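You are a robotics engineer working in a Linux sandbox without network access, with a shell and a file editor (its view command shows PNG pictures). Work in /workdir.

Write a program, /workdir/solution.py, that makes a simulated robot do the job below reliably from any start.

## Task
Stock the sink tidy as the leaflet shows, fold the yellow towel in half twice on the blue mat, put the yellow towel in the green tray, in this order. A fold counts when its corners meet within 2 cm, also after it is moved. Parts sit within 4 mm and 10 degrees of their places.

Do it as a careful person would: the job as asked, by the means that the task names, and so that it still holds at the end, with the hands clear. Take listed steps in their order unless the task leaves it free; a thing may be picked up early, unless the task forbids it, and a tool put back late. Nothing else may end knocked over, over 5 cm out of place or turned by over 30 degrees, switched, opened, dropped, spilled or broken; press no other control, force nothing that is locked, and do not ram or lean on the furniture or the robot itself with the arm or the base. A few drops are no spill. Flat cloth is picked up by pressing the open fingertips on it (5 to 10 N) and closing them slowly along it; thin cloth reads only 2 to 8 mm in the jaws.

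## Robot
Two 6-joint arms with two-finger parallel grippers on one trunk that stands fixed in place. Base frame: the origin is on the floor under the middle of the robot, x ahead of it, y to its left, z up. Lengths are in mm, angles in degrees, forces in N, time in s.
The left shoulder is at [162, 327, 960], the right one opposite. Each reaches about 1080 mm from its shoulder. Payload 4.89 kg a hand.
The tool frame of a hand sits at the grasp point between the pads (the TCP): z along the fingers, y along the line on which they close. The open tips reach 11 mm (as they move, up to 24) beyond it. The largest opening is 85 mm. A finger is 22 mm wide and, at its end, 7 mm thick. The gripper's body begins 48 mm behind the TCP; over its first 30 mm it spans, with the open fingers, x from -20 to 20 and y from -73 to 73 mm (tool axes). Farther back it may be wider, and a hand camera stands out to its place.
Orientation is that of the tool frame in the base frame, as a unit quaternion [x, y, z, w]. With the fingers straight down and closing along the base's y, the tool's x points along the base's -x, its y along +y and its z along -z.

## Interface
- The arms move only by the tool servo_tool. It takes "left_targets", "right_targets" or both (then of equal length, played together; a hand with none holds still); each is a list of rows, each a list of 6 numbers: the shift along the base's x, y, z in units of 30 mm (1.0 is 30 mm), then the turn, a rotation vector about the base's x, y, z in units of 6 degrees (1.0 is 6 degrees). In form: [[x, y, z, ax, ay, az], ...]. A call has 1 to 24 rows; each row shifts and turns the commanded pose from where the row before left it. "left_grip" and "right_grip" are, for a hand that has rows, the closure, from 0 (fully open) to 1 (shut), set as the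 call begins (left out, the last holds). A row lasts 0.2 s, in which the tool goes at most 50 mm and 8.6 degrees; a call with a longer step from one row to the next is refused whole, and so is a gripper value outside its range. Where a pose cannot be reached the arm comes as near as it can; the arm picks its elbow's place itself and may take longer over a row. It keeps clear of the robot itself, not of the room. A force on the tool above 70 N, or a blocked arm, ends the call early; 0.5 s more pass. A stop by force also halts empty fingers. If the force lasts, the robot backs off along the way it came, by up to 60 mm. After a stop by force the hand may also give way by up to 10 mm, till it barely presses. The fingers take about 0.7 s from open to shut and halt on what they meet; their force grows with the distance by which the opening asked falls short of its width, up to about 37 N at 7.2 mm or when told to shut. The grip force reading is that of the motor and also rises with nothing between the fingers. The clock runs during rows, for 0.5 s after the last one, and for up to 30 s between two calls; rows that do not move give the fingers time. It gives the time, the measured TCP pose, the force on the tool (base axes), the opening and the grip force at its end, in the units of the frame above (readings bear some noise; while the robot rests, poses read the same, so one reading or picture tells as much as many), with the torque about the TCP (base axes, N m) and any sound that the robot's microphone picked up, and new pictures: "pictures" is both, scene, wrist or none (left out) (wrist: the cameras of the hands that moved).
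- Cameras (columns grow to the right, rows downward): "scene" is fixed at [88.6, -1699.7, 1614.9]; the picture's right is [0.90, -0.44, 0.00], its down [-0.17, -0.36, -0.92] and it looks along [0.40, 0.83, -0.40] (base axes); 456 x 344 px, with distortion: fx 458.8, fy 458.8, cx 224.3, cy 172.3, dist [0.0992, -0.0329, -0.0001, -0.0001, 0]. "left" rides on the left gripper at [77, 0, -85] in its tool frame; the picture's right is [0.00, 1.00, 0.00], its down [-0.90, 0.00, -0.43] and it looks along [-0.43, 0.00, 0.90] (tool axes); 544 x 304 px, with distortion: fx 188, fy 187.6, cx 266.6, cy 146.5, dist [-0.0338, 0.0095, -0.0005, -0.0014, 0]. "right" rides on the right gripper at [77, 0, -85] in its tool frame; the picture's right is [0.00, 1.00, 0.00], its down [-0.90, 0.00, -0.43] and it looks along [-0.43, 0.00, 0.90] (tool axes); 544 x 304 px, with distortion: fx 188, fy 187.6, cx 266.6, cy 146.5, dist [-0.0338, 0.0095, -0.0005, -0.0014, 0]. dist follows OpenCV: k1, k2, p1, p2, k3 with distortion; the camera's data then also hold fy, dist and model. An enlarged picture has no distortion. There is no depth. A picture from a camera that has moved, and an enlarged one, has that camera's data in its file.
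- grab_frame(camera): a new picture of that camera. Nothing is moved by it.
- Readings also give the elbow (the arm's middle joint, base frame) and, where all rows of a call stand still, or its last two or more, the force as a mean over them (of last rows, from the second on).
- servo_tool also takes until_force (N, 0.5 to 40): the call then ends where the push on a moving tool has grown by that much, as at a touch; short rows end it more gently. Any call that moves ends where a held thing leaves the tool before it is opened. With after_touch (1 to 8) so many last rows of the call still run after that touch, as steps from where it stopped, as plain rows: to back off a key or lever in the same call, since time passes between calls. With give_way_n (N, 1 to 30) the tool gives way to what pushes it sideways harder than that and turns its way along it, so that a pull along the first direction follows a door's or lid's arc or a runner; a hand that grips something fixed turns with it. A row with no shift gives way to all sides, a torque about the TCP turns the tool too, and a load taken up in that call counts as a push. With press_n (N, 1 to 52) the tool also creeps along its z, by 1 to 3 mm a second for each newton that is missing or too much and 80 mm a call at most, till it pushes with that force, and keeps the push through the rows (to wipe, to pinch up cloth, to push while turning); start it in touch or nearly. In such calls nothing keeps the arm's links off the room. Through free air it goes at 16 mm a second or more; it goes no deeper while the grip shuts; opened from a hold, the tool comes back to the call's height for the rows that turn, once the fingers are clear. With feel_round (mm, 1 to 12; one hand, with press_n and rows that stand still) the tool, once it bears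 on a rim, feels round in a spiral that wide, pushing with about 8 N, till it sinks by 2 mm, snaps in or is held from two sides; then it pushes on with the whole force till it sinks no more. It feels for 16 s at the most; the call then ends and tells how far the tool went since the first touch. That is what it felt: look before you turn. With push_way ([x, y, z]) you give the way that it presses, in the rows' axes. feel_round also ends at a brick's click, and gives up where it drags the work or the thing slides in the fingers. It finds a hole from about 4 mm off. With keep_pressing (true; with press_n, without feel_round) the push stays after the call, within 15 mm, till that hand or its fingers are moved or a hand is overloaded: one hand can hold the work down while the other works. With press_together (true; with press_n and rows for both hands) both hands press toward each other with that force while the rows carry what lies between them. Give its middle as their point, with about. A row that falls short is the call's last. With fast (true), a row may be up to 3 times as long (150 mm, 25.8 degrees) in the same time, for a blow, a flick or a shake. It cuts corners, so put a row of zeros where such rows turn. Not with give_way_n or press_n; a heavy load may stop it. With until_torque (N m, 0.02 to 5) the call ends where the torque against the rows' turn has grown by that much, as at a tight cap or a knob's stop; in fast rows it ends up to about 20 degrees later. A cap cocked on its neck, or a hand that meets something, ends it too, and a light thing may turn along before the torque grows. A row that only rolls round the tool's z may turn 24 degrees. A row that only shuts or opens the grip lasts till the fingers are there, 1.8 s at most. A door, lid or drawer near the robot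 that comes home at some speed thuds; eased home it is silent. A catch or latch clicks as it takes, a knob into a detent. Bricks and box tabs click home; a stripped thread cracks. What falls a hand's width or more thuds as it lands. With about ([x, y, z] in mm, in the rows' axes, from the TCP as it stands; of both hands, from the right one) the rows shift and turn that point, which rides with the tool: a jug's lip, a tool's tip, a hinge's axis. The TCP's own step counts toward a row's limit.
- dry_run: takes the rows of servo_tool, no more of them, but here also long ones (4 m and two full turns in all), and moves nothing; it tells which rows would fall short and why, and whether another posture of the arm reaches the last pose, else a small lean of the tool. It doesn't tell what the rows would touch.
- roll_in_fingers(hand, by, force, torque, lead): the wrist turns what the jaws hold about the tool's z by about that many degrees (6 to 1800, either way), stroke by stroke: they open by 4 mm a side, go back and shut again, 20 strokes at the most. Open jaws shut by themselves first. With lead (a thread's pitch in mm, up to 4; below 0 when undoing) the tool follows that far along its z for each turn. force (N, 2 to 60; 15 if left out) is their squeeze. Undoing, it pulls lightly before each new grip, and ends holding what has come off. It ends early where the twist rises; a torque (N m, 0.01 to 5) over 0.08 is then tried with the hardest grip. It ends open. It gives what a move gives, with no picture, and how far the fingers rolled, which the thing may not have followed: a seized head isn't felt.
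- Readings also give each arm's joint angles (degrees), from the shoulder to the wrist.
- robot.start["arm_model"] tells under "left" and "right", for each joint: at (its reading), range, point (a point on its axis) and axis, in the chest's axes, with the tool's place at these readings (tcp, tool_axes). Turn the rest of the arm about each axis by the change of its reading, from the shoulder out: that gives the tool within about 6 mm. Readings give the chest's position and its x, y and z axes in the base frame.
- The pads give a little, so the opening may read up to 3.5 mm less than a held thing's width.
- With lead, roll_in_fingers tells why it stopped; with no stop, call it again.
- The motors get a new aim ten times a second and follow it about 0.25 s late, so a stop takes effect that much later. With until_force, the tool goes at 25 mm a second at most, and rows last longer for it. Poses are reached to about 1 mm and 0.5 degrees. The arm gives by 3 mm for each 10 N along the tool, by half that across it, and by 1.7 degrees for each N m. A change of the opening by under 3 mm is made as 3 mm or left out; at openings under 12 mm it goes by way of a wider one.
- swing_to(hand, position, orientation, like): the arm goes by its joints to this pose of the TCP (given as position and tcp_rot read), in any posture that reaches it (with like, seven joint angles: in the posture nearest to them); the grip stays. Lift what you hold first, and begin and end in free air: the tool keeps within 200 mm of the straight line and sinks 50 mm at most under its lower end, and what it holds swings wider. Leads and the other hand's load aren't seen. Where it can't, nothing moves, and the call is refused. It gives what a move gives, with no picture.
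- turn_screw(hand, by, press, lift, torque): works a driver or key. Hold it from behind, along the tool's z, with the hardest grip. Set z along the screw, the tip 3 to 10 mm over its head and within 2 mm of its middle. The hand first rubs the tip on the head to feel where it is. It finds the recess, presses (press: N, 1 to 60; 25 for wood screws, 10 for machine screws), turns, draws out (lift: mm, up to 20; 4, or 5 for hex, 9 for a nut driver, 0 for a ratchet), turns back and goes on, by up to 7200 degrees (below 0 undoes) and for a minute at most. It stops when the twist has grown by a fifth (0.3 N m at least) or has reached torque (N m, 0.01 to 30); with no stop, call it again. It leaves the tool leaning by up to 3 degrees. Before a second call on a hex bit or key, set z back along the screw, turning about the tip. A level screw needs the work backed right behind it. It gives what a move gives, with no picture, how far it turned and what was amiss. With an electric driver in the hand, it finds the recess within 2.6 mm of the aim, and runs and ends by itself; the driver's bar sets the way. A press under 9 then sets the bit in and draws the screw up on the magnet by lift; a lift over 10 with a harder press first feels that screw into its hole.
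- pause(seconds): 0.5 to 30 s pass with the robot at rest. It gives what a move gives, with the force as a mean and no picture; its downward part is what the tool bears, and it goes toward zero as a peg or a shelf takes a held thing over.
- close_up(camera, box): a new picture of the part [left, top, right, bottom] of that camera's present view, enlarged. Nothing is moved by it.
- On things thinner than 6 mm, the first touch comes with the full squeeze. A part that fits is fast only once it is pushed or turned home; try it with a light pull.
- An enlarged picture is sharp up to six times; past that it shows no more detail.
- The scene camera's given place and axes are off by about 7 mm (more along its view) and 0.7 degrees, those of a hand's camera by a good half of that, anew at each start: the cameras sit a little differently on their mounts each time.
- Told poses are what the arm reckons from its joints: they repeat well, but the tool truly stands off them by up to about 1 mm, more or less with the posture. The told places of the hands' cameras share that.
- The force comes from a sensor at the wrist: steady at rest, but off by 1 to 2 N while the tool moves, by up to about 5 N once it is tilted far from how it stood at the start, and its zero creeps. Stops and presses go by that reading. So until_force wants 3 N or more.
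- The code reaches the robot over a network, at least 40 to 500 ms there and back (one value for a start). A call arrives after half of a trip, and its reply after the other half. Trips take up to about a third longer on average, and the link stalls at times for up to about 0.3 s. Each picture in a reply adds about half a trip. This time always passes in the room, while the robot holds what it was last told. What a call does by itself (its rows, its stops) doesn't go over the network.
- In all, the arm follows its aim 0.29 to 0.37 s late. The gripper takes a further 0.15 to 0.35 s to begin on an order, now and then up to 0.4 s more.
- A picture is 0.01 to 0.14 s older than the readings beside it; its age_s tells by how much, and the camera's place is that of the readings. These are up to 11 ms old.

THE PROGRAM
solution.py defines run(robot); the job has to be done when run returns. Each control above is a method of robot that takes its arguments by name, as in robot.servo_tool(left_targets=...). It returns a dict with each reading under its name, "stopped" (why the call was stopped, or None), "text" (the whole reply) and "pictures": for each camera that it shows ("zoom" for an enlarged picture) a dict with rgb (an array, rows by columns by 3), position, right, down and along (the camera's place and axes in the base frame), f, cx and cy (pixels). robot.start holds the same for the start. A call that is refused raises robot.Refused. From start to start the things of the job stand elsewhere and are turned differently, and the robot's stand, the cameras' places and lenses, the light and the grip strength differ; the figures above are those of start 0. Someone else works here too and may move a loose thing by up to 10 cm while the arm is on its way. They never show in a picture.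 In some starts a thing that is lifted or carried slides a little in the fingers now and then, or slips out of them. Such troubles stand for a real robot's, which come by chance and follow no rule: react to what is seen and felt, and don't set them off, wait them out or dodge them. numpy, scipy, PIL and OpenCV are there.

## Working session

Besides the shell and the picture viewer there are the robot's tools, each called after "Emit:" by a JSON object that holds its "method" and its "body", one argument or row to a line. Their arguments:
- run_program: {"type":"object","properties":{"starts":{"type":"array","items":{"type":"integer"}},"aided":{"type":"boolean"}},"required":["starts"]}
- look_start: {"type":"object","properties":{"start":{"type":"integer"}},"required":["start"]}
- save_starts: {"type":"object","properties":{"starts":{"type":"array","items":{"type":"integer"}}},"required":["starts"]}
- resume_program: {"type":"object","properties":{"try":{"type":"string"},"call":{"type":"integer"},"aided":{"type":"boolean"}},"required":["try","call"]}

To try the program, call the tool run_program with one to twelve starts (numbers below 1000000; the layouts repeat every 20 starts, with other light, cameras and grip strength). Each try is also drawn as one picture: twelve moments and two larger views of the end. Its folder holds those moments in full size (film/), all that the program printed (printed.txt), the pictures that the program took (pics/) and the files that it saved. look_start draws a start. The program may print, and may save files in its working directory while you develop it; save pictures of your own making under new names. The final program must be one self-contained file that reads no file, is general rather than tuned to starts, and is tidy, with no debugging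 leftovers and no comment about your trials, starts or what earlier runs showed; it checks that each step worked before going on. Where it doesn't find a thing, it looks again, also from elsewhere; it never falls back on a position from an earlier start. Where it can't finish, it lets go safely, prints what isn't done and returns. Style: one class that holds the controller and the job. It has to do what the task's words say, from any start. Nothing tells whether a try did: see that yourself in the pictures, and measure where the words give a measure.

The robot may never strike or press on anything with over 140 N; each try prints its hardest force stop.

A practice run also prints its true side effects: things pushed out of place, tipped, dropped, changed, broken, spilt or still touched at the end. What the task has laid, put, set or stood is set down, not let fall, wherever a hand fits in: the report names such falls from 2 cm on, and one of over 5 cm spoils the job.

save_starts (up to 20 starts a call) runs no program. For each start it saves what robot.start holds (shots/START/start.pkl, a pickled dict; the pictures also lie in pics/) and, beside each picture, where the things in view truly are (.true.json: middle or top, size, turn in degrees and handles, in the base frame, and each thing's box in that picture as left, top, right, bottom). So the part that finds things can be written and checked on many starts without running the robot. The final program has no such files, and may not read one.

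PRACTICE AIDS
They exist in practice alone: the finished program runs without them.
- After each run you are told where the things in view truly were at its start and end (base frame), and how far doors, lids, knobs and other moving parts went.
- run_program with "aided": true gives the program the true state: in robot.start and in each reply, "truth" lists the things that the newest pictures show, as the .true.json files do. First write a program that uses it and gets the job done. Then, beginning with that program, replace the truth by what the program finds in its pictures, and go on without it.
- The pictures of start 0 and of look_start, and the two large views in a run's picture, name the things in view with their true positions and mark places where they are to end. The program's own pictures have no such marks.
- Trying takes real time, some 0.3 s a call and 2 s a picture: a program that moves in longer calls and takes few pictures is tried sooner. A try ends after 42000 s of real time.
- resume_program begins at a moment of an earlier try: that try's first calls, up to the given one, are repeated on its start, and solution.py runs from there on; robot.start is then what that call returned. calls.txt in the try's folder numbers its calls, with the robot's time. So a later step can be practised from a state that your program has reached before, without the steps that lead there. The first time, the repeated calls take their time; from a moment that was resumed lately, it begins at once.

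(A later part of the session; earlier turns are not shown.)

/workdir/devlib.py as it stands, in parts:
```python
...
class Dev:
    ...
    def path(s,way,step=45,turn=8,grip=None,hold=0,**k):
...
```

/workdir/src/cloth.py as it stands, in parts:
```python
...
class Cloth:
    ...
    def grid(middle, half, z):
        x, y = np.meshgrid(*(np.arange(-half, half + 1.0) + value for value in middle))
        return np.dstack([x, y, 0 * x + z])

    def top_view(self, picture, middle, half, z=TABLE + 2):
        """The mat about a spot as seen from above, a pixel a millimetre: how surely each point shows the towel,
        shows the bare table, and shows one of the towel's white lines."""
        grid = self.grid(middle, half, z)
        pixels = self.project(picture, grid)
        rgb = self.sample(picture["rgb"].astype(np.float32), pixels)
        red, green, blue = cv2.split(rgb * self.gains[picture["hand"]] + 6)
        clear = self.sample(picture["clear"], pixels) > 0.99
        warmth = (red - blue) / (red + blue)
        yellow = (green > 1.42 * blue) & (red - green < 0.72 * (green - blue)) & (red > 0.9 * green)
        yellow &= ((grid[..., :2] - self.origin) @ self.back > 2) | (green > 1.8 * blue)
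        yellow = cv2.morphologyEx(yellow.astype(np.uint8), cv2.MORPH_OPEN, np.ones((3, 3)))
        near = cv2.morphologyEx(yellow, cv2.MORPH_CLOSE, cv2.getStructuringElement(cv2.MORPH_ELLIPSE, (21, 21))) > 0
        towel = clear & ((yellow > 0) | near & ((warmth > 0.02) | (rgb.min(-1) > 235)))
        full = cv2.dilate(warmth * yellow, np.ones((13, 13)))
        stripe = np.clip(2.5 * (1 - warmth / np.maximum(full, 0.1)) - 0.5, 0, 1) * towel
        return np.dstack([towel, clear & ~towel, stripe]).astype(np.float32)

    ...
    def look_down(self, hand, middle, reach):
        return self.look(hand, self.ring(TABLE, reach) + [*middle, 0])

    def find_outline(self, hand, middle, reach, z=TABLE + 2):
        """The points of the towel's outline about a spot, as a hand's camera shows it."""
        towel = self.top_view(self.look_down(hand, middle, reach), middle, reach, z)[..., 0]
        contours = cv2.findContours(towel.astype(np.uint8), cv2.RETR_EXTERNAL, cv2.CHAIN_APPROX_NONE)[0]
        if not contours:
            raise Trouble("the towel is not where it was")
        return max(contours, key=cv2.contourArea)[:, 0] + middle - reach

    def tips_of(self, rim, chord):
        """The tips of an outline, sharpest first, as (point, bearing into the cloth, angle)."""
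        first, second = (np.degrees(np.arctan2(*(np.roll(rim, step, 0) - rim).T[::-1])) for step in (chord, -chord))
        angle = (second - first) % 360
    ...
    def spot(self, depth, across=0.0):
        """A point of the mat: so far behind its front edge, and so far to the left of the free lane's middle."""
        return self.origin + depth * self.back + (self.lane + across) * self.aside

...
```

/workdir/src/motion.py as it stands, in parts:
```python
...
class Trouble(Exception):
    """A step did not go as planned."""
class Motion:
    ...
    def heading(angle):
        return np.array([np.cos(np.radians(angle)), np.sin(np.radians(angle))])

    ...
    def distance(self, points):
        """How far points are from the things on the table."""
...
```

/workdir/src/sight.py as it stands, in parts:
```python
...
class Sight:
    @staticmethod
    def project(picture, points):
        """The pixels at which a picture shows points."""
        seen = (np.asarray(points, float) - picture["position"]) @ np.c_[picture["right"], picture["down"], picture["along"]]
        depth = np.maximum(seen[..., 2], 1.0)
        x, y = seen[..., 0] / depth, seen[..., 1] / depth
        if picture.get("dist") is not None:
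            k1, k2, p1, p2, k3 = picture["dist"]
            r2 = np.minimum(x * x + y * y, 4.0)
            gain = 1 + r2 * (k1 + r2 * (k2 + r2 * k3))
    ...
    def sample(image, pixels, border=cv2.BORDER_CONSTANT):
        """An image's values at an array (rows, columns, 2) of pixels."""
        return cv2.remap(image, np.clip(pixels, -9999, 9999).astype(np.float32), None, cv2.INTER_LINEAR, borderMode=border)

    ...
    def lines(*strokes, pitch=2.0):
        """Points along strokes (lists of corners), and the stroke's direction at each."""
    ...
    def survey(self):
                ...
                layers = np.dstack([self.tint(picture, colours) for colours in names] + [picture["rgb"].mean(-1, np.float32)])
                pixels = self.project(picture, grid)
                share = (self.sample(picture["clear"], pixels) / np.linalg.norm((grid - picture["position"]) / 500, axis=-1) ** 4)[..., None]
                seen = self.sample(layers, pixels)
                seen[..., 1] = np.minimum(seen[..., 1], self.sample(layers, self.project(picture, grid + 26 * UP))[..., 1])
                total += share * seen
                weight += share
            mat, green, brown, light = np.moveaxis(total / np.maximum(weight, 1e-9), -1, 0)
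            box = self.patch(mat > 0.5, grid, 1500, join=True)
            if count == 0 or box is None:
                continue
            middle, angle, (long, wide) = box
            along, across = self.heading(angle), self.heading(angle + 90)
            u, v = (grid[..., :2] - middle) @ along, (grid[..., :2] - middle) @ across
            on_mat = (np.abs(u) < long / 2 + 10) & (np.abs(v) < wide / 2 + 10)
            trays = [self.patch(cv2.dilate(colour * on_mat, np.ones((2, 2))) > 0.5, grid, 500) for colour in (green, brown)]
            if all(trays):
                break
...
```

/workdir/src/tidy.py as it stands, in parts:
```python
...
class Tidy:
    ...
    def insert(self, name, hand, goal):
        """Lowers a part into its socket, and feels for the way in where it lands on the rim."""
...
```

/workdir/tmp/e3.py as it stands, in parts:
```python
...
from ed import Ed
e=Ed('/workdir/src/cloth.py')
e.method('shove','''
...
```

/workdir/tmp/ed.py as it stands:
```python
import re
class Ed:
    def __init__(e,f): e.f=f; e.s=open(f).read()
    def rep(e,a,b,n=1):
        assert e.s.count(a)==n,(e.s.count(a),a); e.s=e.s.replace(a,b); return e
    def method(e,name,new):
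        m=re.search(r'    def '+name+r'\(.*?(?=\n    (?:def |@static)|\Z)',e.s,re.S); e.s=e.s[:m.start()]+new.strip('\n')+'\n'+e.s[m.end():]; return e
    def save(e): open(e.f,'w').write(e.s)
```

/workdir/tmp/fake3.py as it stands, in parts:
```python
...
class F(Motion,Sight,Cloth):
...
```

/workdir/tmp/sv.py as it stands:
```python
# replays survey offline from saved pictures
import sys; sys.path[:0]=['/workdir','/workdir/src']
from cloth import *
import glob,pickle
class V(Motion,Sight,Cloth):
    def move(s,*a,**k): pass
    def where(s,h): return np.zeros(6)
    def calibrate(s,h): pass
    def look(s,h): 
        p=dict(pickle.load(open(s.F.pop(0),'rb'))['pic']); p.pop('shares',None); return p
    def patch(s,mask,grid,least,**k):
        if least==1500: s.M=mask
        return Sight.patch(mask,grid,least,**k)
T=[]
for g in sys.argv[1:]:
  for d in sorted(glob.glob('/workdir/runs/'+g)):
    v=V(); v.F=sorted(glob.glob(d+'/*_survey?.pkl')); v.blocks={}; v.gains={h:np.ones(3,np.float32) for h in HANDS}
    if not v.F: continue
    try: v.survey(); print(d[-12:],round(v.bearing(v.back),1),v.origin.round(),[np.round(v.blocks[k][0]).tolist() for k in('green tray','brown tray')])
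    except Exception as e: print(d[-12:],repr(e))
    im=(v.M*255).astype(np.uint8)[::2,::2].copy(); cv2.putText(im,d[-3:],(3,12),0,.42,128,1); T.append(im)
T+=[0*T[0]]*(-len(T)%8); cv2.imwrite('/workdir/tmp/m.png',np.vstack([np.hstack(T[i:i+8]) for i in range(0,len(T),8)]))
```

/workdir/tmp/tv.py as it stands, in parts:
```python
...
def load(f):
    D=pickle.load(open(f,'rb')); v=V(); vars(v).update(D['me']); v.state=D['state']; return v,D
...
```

View /workdir/tmp/m.png

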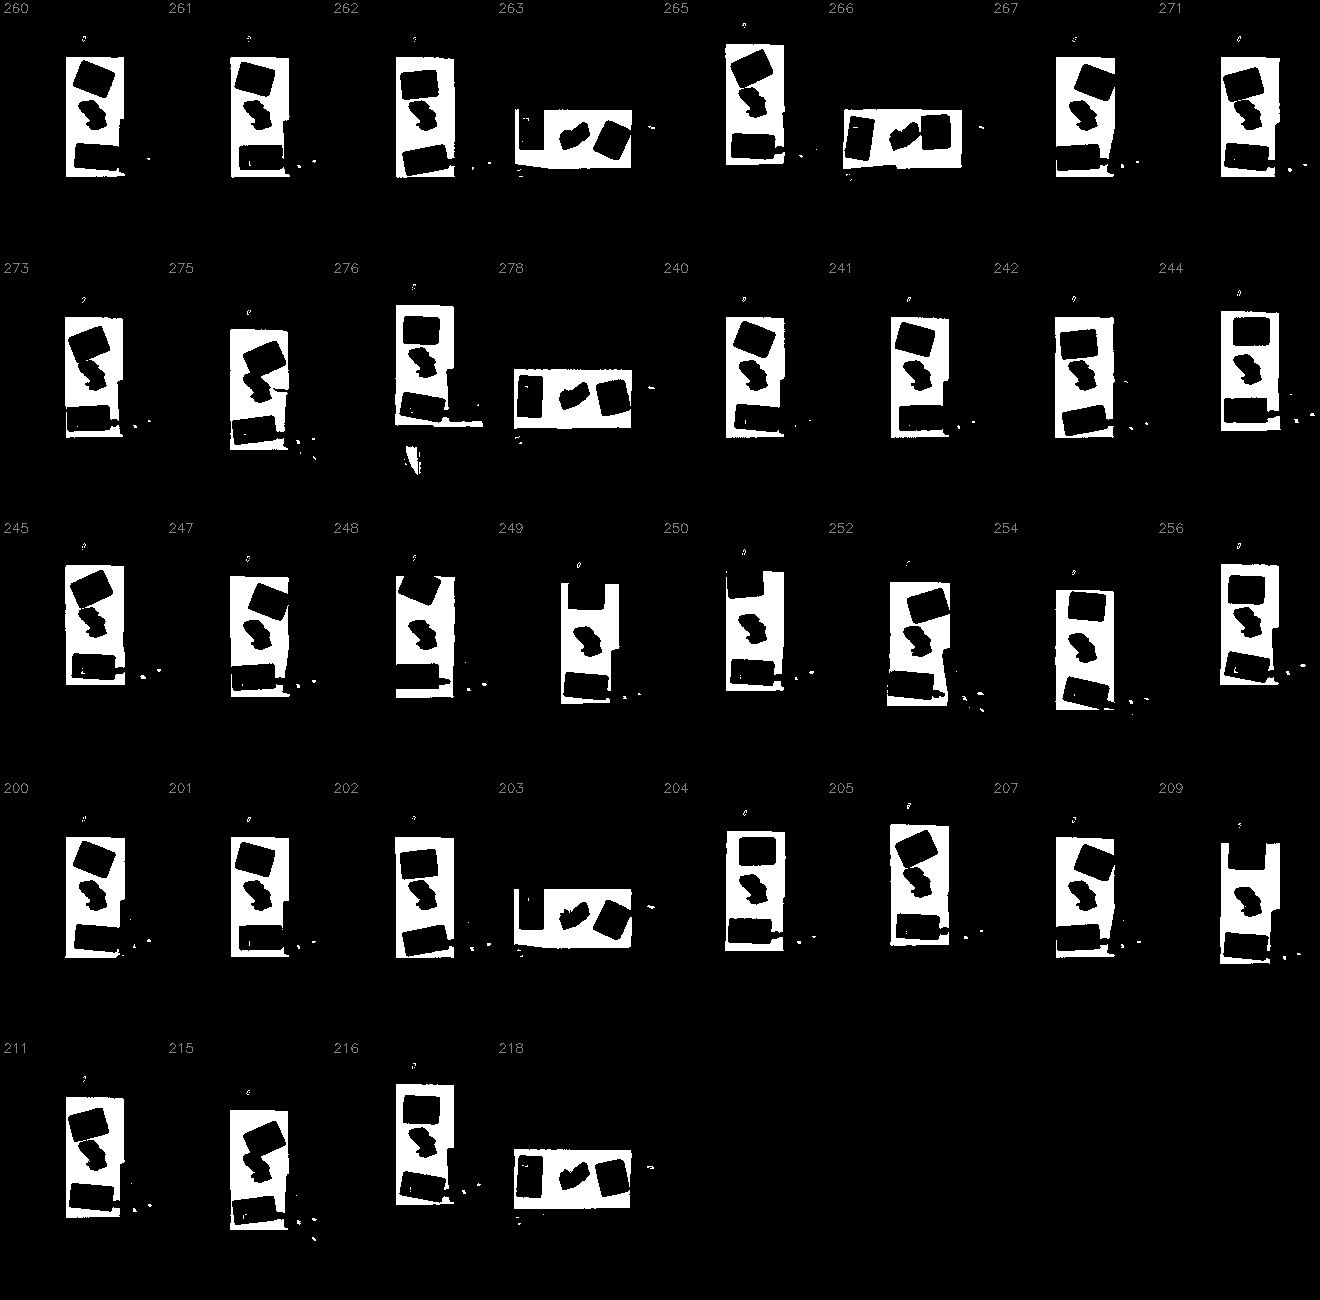

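```bash
cd /workdir && cat > tmp/e1.py <<'EOF'
import sys; sys.path.insert(0,'/workdir/tmp')
from ed import Ed
e=Ed('/workdir/src/sight.py')
e.rep('''            box = self.patch(mat > 0.5, grid, 1500, join=True)
''','''            box = self.patch(self.within_mat(mat > 0.5, grid), grid, 1500, join=True)
''')
e.rep('''    @staticmethod
    def patch(''','''    def within_mat(self, mask, grid):
        """That part of a map's mask which a frame of the mat's size holds most of."""
        edges, best = np.arange(-1800, 1800, 4.0), np.zeros_like(mask)
        for angle in range(180):
            inside = mask
            for way, size in ((self.heading(angle + 90), 488), (self.heading(angle), 980)):
                run = grid[..., :2] @ way
                start = edges[np.convolve(np.histogram(run[inside], edges)[0], np.ones(size // 4), "valid").argmax()]
                inside = inside & (run >= start) & (run < start + size)
            best = inside if inside.sum() > best.sum() else best
        return best

    @staticmethod
    def patch(''')
e.save()
EOF
python3 tmp/e1.py; time python3 tmp/sv.py '060_*' '046_start25*'
cat > tmp/px.py <<'EOF'
import sys; sys.path.insert(0,'/workdir/tmp')
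from tv import *
for f in ['060_start266/013_find_quadr.pkl','060_start266/022_find_quadl.pkl','060_start262/023_find_quadr.pkl','060_start265/013_find_quadr.pkl','060_start260/013_find_quadr.pkl','060_start261/024_find_quadr.pkl','060_start275/008_spread_outl.pkl']:
    v,D=load('/workdir/runs/'+f); p=D['pic']; print(f,v.gains[p['hand']].round(2))
    for e in (-60,100,200):
        print('  ',e,[tuple(int(x) for x in v.sample(p['rgb'],v.project(p,np.array([[[*v.spot(n,e),742]]])))[0,0]) for n in (-60,-30,-10,10,40,70,100,180,300,400)])
EOF
python3 tmp/px.py
```

```text
060_start260 -0.0 [ 624. -168.] [[838.0, -461.0], [864.0, 154.0]]
060_start261 -0.2 [ 622. -166.] [[807.0, -461.0], [860.0, 162.0]]
060_start262 -0.0 [ 624. -164.] [[803.0, -418.0], [858.0, 181.0]]
060_start263 90.0 [ 724. -228.] [[1026.0, 18.0], [392.0, -70.0]]
060_start265 -0.3 [ 622. -266.] [[822.0, -539.0], [835.0, 68.0]]
060_start266 90.0 [ 716. -228.] [[972.0, -45.0], [374.0, 5.0]]
060_start267 -0.0 [ 624. -166.] [[930.0, -435.0], [800.0, 166.0]]
060_start271 -0.0 [ 624. -168.] [[796.0, -419.0], [827.0, 155.0]]
060_start273 -0.0 [ 620. -164.] [[800.0, -421.0], [802.0, 166.0]]
060_start275 -0.0 [620. -66.] [[882.0, -306.0], [810.0, 261.0]]
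060_start276 -0.0 [ 620. -256.] [[816.0, -528.0], [832.0, 74.0]]
060_start278 90.0 [ 720. -228.] [[1028.0, 1.0], [378.0, -10.0]]
046_start250 -0.0 [ 624. -216.] [[771.0, -583.0], [834.0, 119.0]]
046_start252 1.6 [ 608. -119.] [[908.0, -410.0], [782.0, 221.0]]
046_start254 -0.0 [620. -64.] [[861.0, -404.0], [861.0, 284.0]]
046_start256 0.3 [ 622. -267.] [[818.0, -533.0], [833.0, 77.0]]
060_start266/013_find_quadr.pkl [1.   0.99 1.01]
   -60 [(93, 79, 61), (96, 81, 63), (142, 110, 68), (254, 254, 251), (255, 254, 219), (216, 175, 53), (252, 241, 160), (255, 255, 144), (176, 209, 225), (154, 181, 195)]
   100 [(88, 76, 58), (96, 79, 61), (127, 98, 48), (255, 255, 242), (250, 249, 243), (255, 254, 225), (205, 178, 68), (247, 231, 184), (80, 92, 94), (76, 92, 97)]
   200 [(0, 0, 0), (0, 0, 0), (0, 0, 0), (0, 0, 0), (0, 0, 0), (0, 0, 0), (0, 0, 0), (0, 0, 0), (0, 0, 0), (0, 0, 0)]
060_start266/022_find_quadl.pkl [1. 1. 1.]
   -60 [(89, 73, 57), (98, 81, 63), (243, 216, 160), (244, 241, 172), (242, 239, 140), (243, 238, 153), (244, 241, 151), (243, 237, 136), (175, 202, 214), (167, 191, 202)]
   100 [(88, 74, 58), (160, 121, 32), (179, 152, 110), (243, 239, 158), (237, 208, 87), (139, 157, 167), (153, 179, 192), (139, 162, 173), (73, 84, 86), (73, 88, 94)]
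   200 [(87, 73, 58), (69, 57, 44), (242, 213, 154), (172, 201, 217), (168, 200, 215), (96, 112, 120), (93, 55, 38), (116, 91, 73), (55, 64, 66), (0, 0, 0)]
060_start262/023_find_quadr.pkl [0.96 0.99 1.05]
   -60 [(66, 52, 39), (80, 65, 49), (235, 184, 122), (164, 154, 89), (255, 232, 109), (255, 236, 178), (255, 247, 215), (255, 240, 203), (118, 134, 136), (120, 134, 135)]
   100 [(101, 84, 65), (102, 82, 62), (233, 181, 118), (251, 241, 143), (254, 228, 96), (254, 243, 180), (255, 237, 114), (140, 158, 164), (87, 96, 95), (78, 89, 89)]
   200 [(184, 162, 134), (174, 149, 121), (247, 200, 133), (171, 198, 206), (165, 193, 202), (166, 191, 200), (159, 184, 191), (114, 132, 138), (68, 61, 50), (67, 75, 73)]
060_start265/013_find_quadr.pkl [1.   1.02 0.98]
   -60 [(41, 35, 32), (73, 60, 48), (219, 168, 114), (184, 141, 43), (255, 255, 253), (254, 254, 218), (255, 255, 138), (254, 254, 132), (174, 196, 217), (187, 207, 225)]
   100 [(90, 74, 62), (104, 86, 72), (142, 105, 64), (254, 255, 232), (255, 255, 243), (194, 155, 74), (255, 255, 174), (240, 215, 110), (85, 96, 101), (86, 98, 105)]
   200 [(81, 75, 69), (76, 68, 65), (80, 71, 67), (166, 193, 215), (102, 115, 124), (107, 70, 55), (190, 168, 145), (237, 217, 197), (35, 16, 7), (33, 33, 33)]
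060_start260/013_find_quadr.pkl [0.99 1.   1.01]
   -60 [(29, 25, 21), (32, 28, 23), (147, 116, 77), (176, 136, 47), (159, 139, 105), (255, 255, 250), (254, 232, 97), (253, 237, 105), (150, 171, 182), (128, 148, 154)]
   100 [(85, 72, 56), (90, 76, 60), (95, 72, 46), (255, 255, 232), (255, 254, 131), (249, 214, 88), (255, 255, 127), (239, 210, 151), (60, 68, 69), (61, 72, 75)]
   200 [(26, 20, 12), (63, 58, 51), (76, 70, 63), (157, 179, 191), (162, 185, 196), (145, 167, 178), (112, 64, 41), (94, 59, 42), (41, 46, 47), (27, 25, 21)]
060_start261/024_find_quadr.pkl [1.   0.98 1.01]
   -60 [(84, 72, 55), (102, 89, 70), (190, 151, 97), (115, 137, 141), (168, 139, 54), (217, 174, 44), (241, 197, 52), (248, 234, 192), (121, 143, 147), (109, 129, 132)]
   100 [(113, 100, 80), (122, 107, 87), (215, 175, 62), (184, 147, 33), (233, 189, 50), (255, 254, 207), (230, 188, 54), (103, 122, 125), (104, 123, 124), (104, 127, 131)]
   200 [(169, 153, 125), (167, 151, 125), (205, 168, 114), (135, 161, 169), (132, 158, 166), (93, 59, 40), (209, 197, 170), (122, 112, 92), (70, 69, 58), (65, 35, 17)]
060_start275/008_spread_outl.pkl [0.99 1.01 1.  ]
   -60 [(66, 55, 43), (70, 58, 45), (241, 189, 127), (159, 186, 200), (161, 188, 202), (151, 175, 188), (151, 174, 185), (67, 58, 37), (255, 249, 134), (176, 200, 214)]
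   100 [(26, 23, 20), (42, 35, 27), (235, 186, 129), (152, 177, 190), (151, 175, 189), (145, 170, 183), (136, 162, 174), (112, 130, 139), (72, 83, 84), (75, 85, 88)]
   200 [(56, 47, 35), (61, 50, 39), (206, 158, 104), (132, 87, 67), (210, 193, 169), (239, 231, 213), (172, 159, 141), (213, 204, 192), (73, 64, 52), (67, 77, 79)]
real	0m31.130s
user	0m30.580s
sys	0m1.060s
```

```bash
cd /workdir && cat > tmp/ln.py <<'EOF'
import sys; sys.path.insert(0,'/workdir/tmp')
from fake3 import *
T=[]
for n in range(20):
    d=F(n); d.lane=0
    c,s=d.heading(12.4); A=np.array([[c,s],[-s,c]])
    half=np.array([(0,-145),(0,145),(200,145),(200,-145),(0,-145)])@A+[-21,0]
    lay=np.array([(0,-148),(0,148),(260,148),(260,-148),(0,-148)])
    out=[]; im=np.zeros((260,450,3),np.uint8)
    px=lambda P: np.int32([[225-((p-d.origin)@d.aside)/2,225-((p-d.origin)@d.back)/2] for p in P])
    cv2.polylines(im,[px([d.spot(a,b) for a,b in((0,-485),(0,485),(425,485),(425,-485))])],True,(90,90,90))
    for k,(ce,an,sz,top) in d.blocks.items():
        if isinstance(k,str): cv2.polylines(im,[px([ce+d.heading(an)*i*sz[0]/2+d.heading(an+90)*j*sz[1]/2 for i,j in((1,1),(1,-1),(-1,-1),(-1,1))])],True,(0,255,0) if 'green' in k else (60,120,200))
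    for P,col in ((lay,(0,160,160)),(half,(0,255,255))):
        R=d.lines(P,pitch=10)[0]; L=np.arange(-200,200,2.)
        f=[d.distance(np.array([[*d.spot(a,b+l),742] for a,b in R])).min() for l in L]; k=np.argmax(f); out.append((int(L[k]),round(f[k])))
        cv2.polylines(im,[px([d.spot(a,b+L[k]) for a,b in P])],True,col)
    print(n,out); cv2.putText(im,str(n),(3,12),0,.45,(255,255,255)); T.append(im)
cv2.imwrite('/workdir/tmp/m.png',np.vstack([np.hstack(T[i:i+4]) for i in range(0,20,4)]))
EOF
python3 tmp/ln.py
```

```text
0 [(28, 40), (-22, 59)]
1 [(32, 49), (-16, 63)]
2 [(52, 42), (38, 43)]
3 [(24, 56), (-30, 75)]
4 [(8, 64), (-20, 60)]
5 [(54, 28), (24, 27)]
6 [(40, 33), (18, 26)]
7 [(26, 50), (-24, 69)]
8 [(-12, 81), (-62, 97)]
9 [(-16, 100), (-40, 96)]
10 [(-12, 91), (-32, 80)]
11 [(46, 14), (24, 10)]
12 [(32, 31), (-2, 39)]
13 [(60, 23), (34, 19)]
14 [(-10, 76), (-44, 80)]
15 [(64, 6), (32, 17)]
16 [(28, 38), (2, 39)]
17 [(24, 42), (-8, 49)]
18 [(26, 57), (-4, 55)]
19 [(-8, 77), (-44, 82)]
```

View /workdir/tmp/m.png

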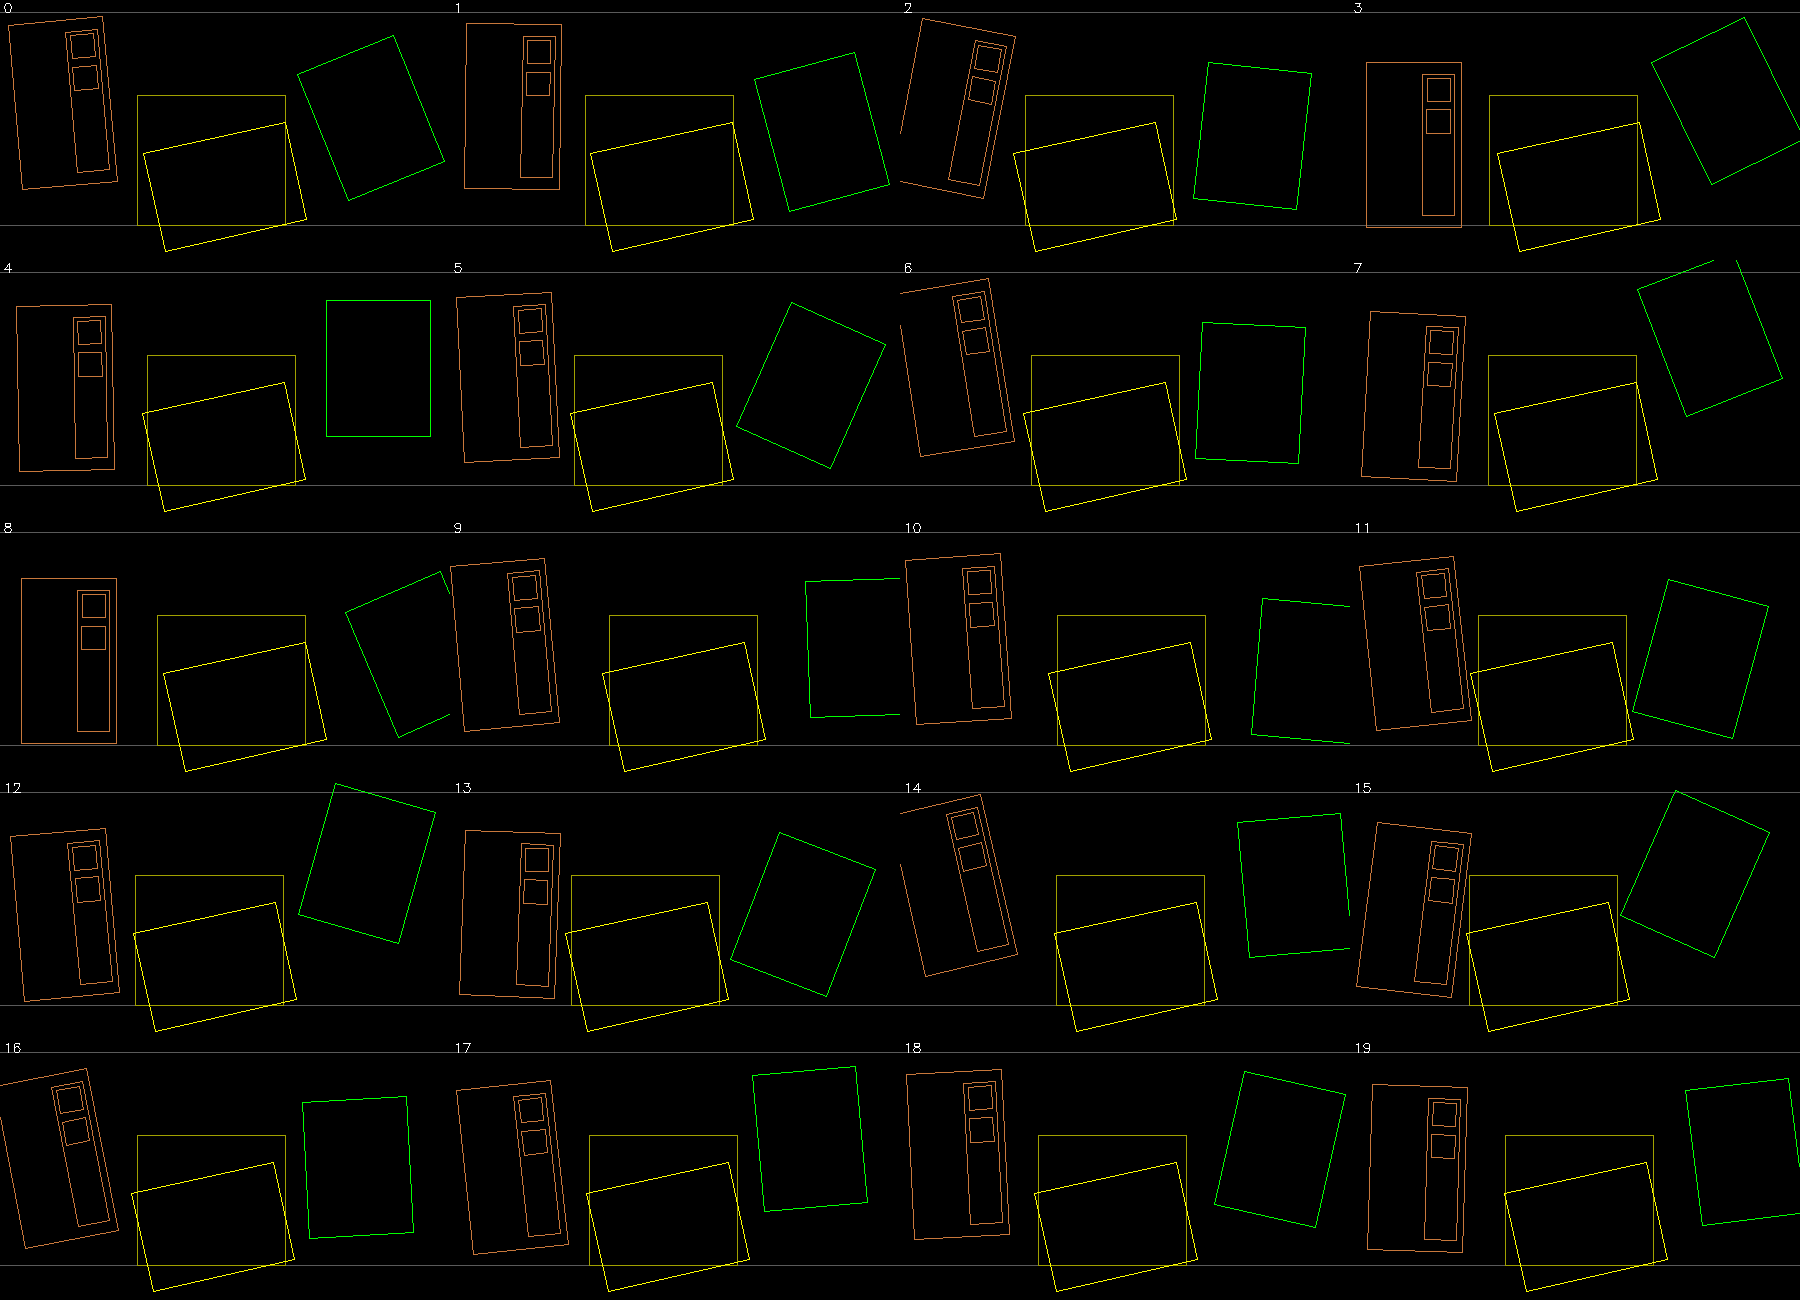

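```bash
cd /workdir && cp src/cloth.py tmp/cloth_M4.py && cat > tmp/e2.py <<'EOF'
import sys; sys.path.insert(0,'/workdir/tmp')
from ed import Ed
e=Ed('/workdir/src/cloth.py')
e.rep('''        warmth = (red - blue) / (red + blue)
        yellow = (green > 1.42 * blue) & (red - green < 0.72 * (green - blue)) & (red > 0.9 * green)
        yellow &= ((grid[..., :2] - self.origin) @ self.back > 2) | (green > 1.8 * blue)
        yellow = cv2.morphologyEx(yellow.astype(np.uint8), cv2.MORPH_OPEN, np.ones((3, 3)))
        near = cv2.morphologyEx(yellow, cv2.MORPH_CLOSE, cv2.getStructuringElement(cv2.MORPH_ELLIPSE, (21, 21))) > 0
        towel = clear & ((yellow > 0) | near & ((warmth > 0.02) | (rgb.min(-1) > 235)))
''','''        warmth, depth = (red - blue) / (red + blue), (grid[..., :2] - self.origin) @ self.back
        redness, on_mat = (red - green) / np.maximum(green - blue, 8), depth > 3
        yellow = (red > 0.9 * green) & np.where(on_mat, (green > 1.42 * blue) & (redness < 0.72), (green > 1.8 * blue) & (redness < 0.55))
        glare = (rgb[..., :2].min(-1) > 205) & (rgb[..., 2] < rgb[..., 0] + 4) & (depth < 415) & (on_mat | (redness < 0.3))
        labels = cv2.connectedComponents(cv2.morphologyEx((yellow | glare).astype(np.uint8), cv2.MORPH_OPEN, np.ones((3, 3))))[1]
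        solid = (labels > 0) & (np.bincount(labels.ravel(), yellow.ravel()) > 30)[labels]
        near = cv2.morphologyEx(solid.astype(np.uint8), cv2.MORPH_CLOSE, cv2.getStructuringElement(cv2.MORPH_ELLIPSE, (21, 21))) > 0
        towel = clear & (solid | near & ((warmth > 0.02) | (rgb.min(-1) > 235)))
''')
e.rep("full = cv2.dilate(warmth * yellow, np.ones((13, 13)))","full = cv2.dilate(warmth * solid, np.ones((13, 13)))")
e.method('find_outline','''
    def find_outline(self, hand, middle, reach, z=TABLE + 2):
        """The points of the towel's outline about a spot, as far as a hand's camera shows it."""
        towel, bare, _ = cv2.split(self.top_view(self.look_down(hand, middle, reach), middle, reach, z))
        contours = cv2.findContours(towel.astype(np.uint8), cv2.RETR_EXTERNAL, cv2.CHAIN_APPROX_NONE)[0]
        rim = max(contours, key=cv2.contourArea)[:, 0] if contours else np.zeros((0, 2), int)
        rim = rim[cv2.dilate(bare, np.ones((3, 3)))[rim[:, 1], rim[:, 0]] > 0]
        if len(rim) < 30:
            raise Trouble("the towel is not where it was")
        return rim + middle - reach
''')
e.save()
EOF
python3 tmp/e2.py; python3 tmp/tv.py 5 160 90,0 '060_start26[0256]/013_find_quad?.pkl' '060_start273/013*.pkl' '060_start26[126]/02[2-5]_find_quad?.pkl' '060_start278/0[12]?_find_quad?.pkl' && cp tmp/m.png tmp/m1.png; python3 tmp/tv.py 5 160 220,-20 '060_start2*/008_spread_out?.pkl' '060_start26[056]/010_str*.pkl'
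```

```text
(no output)
```

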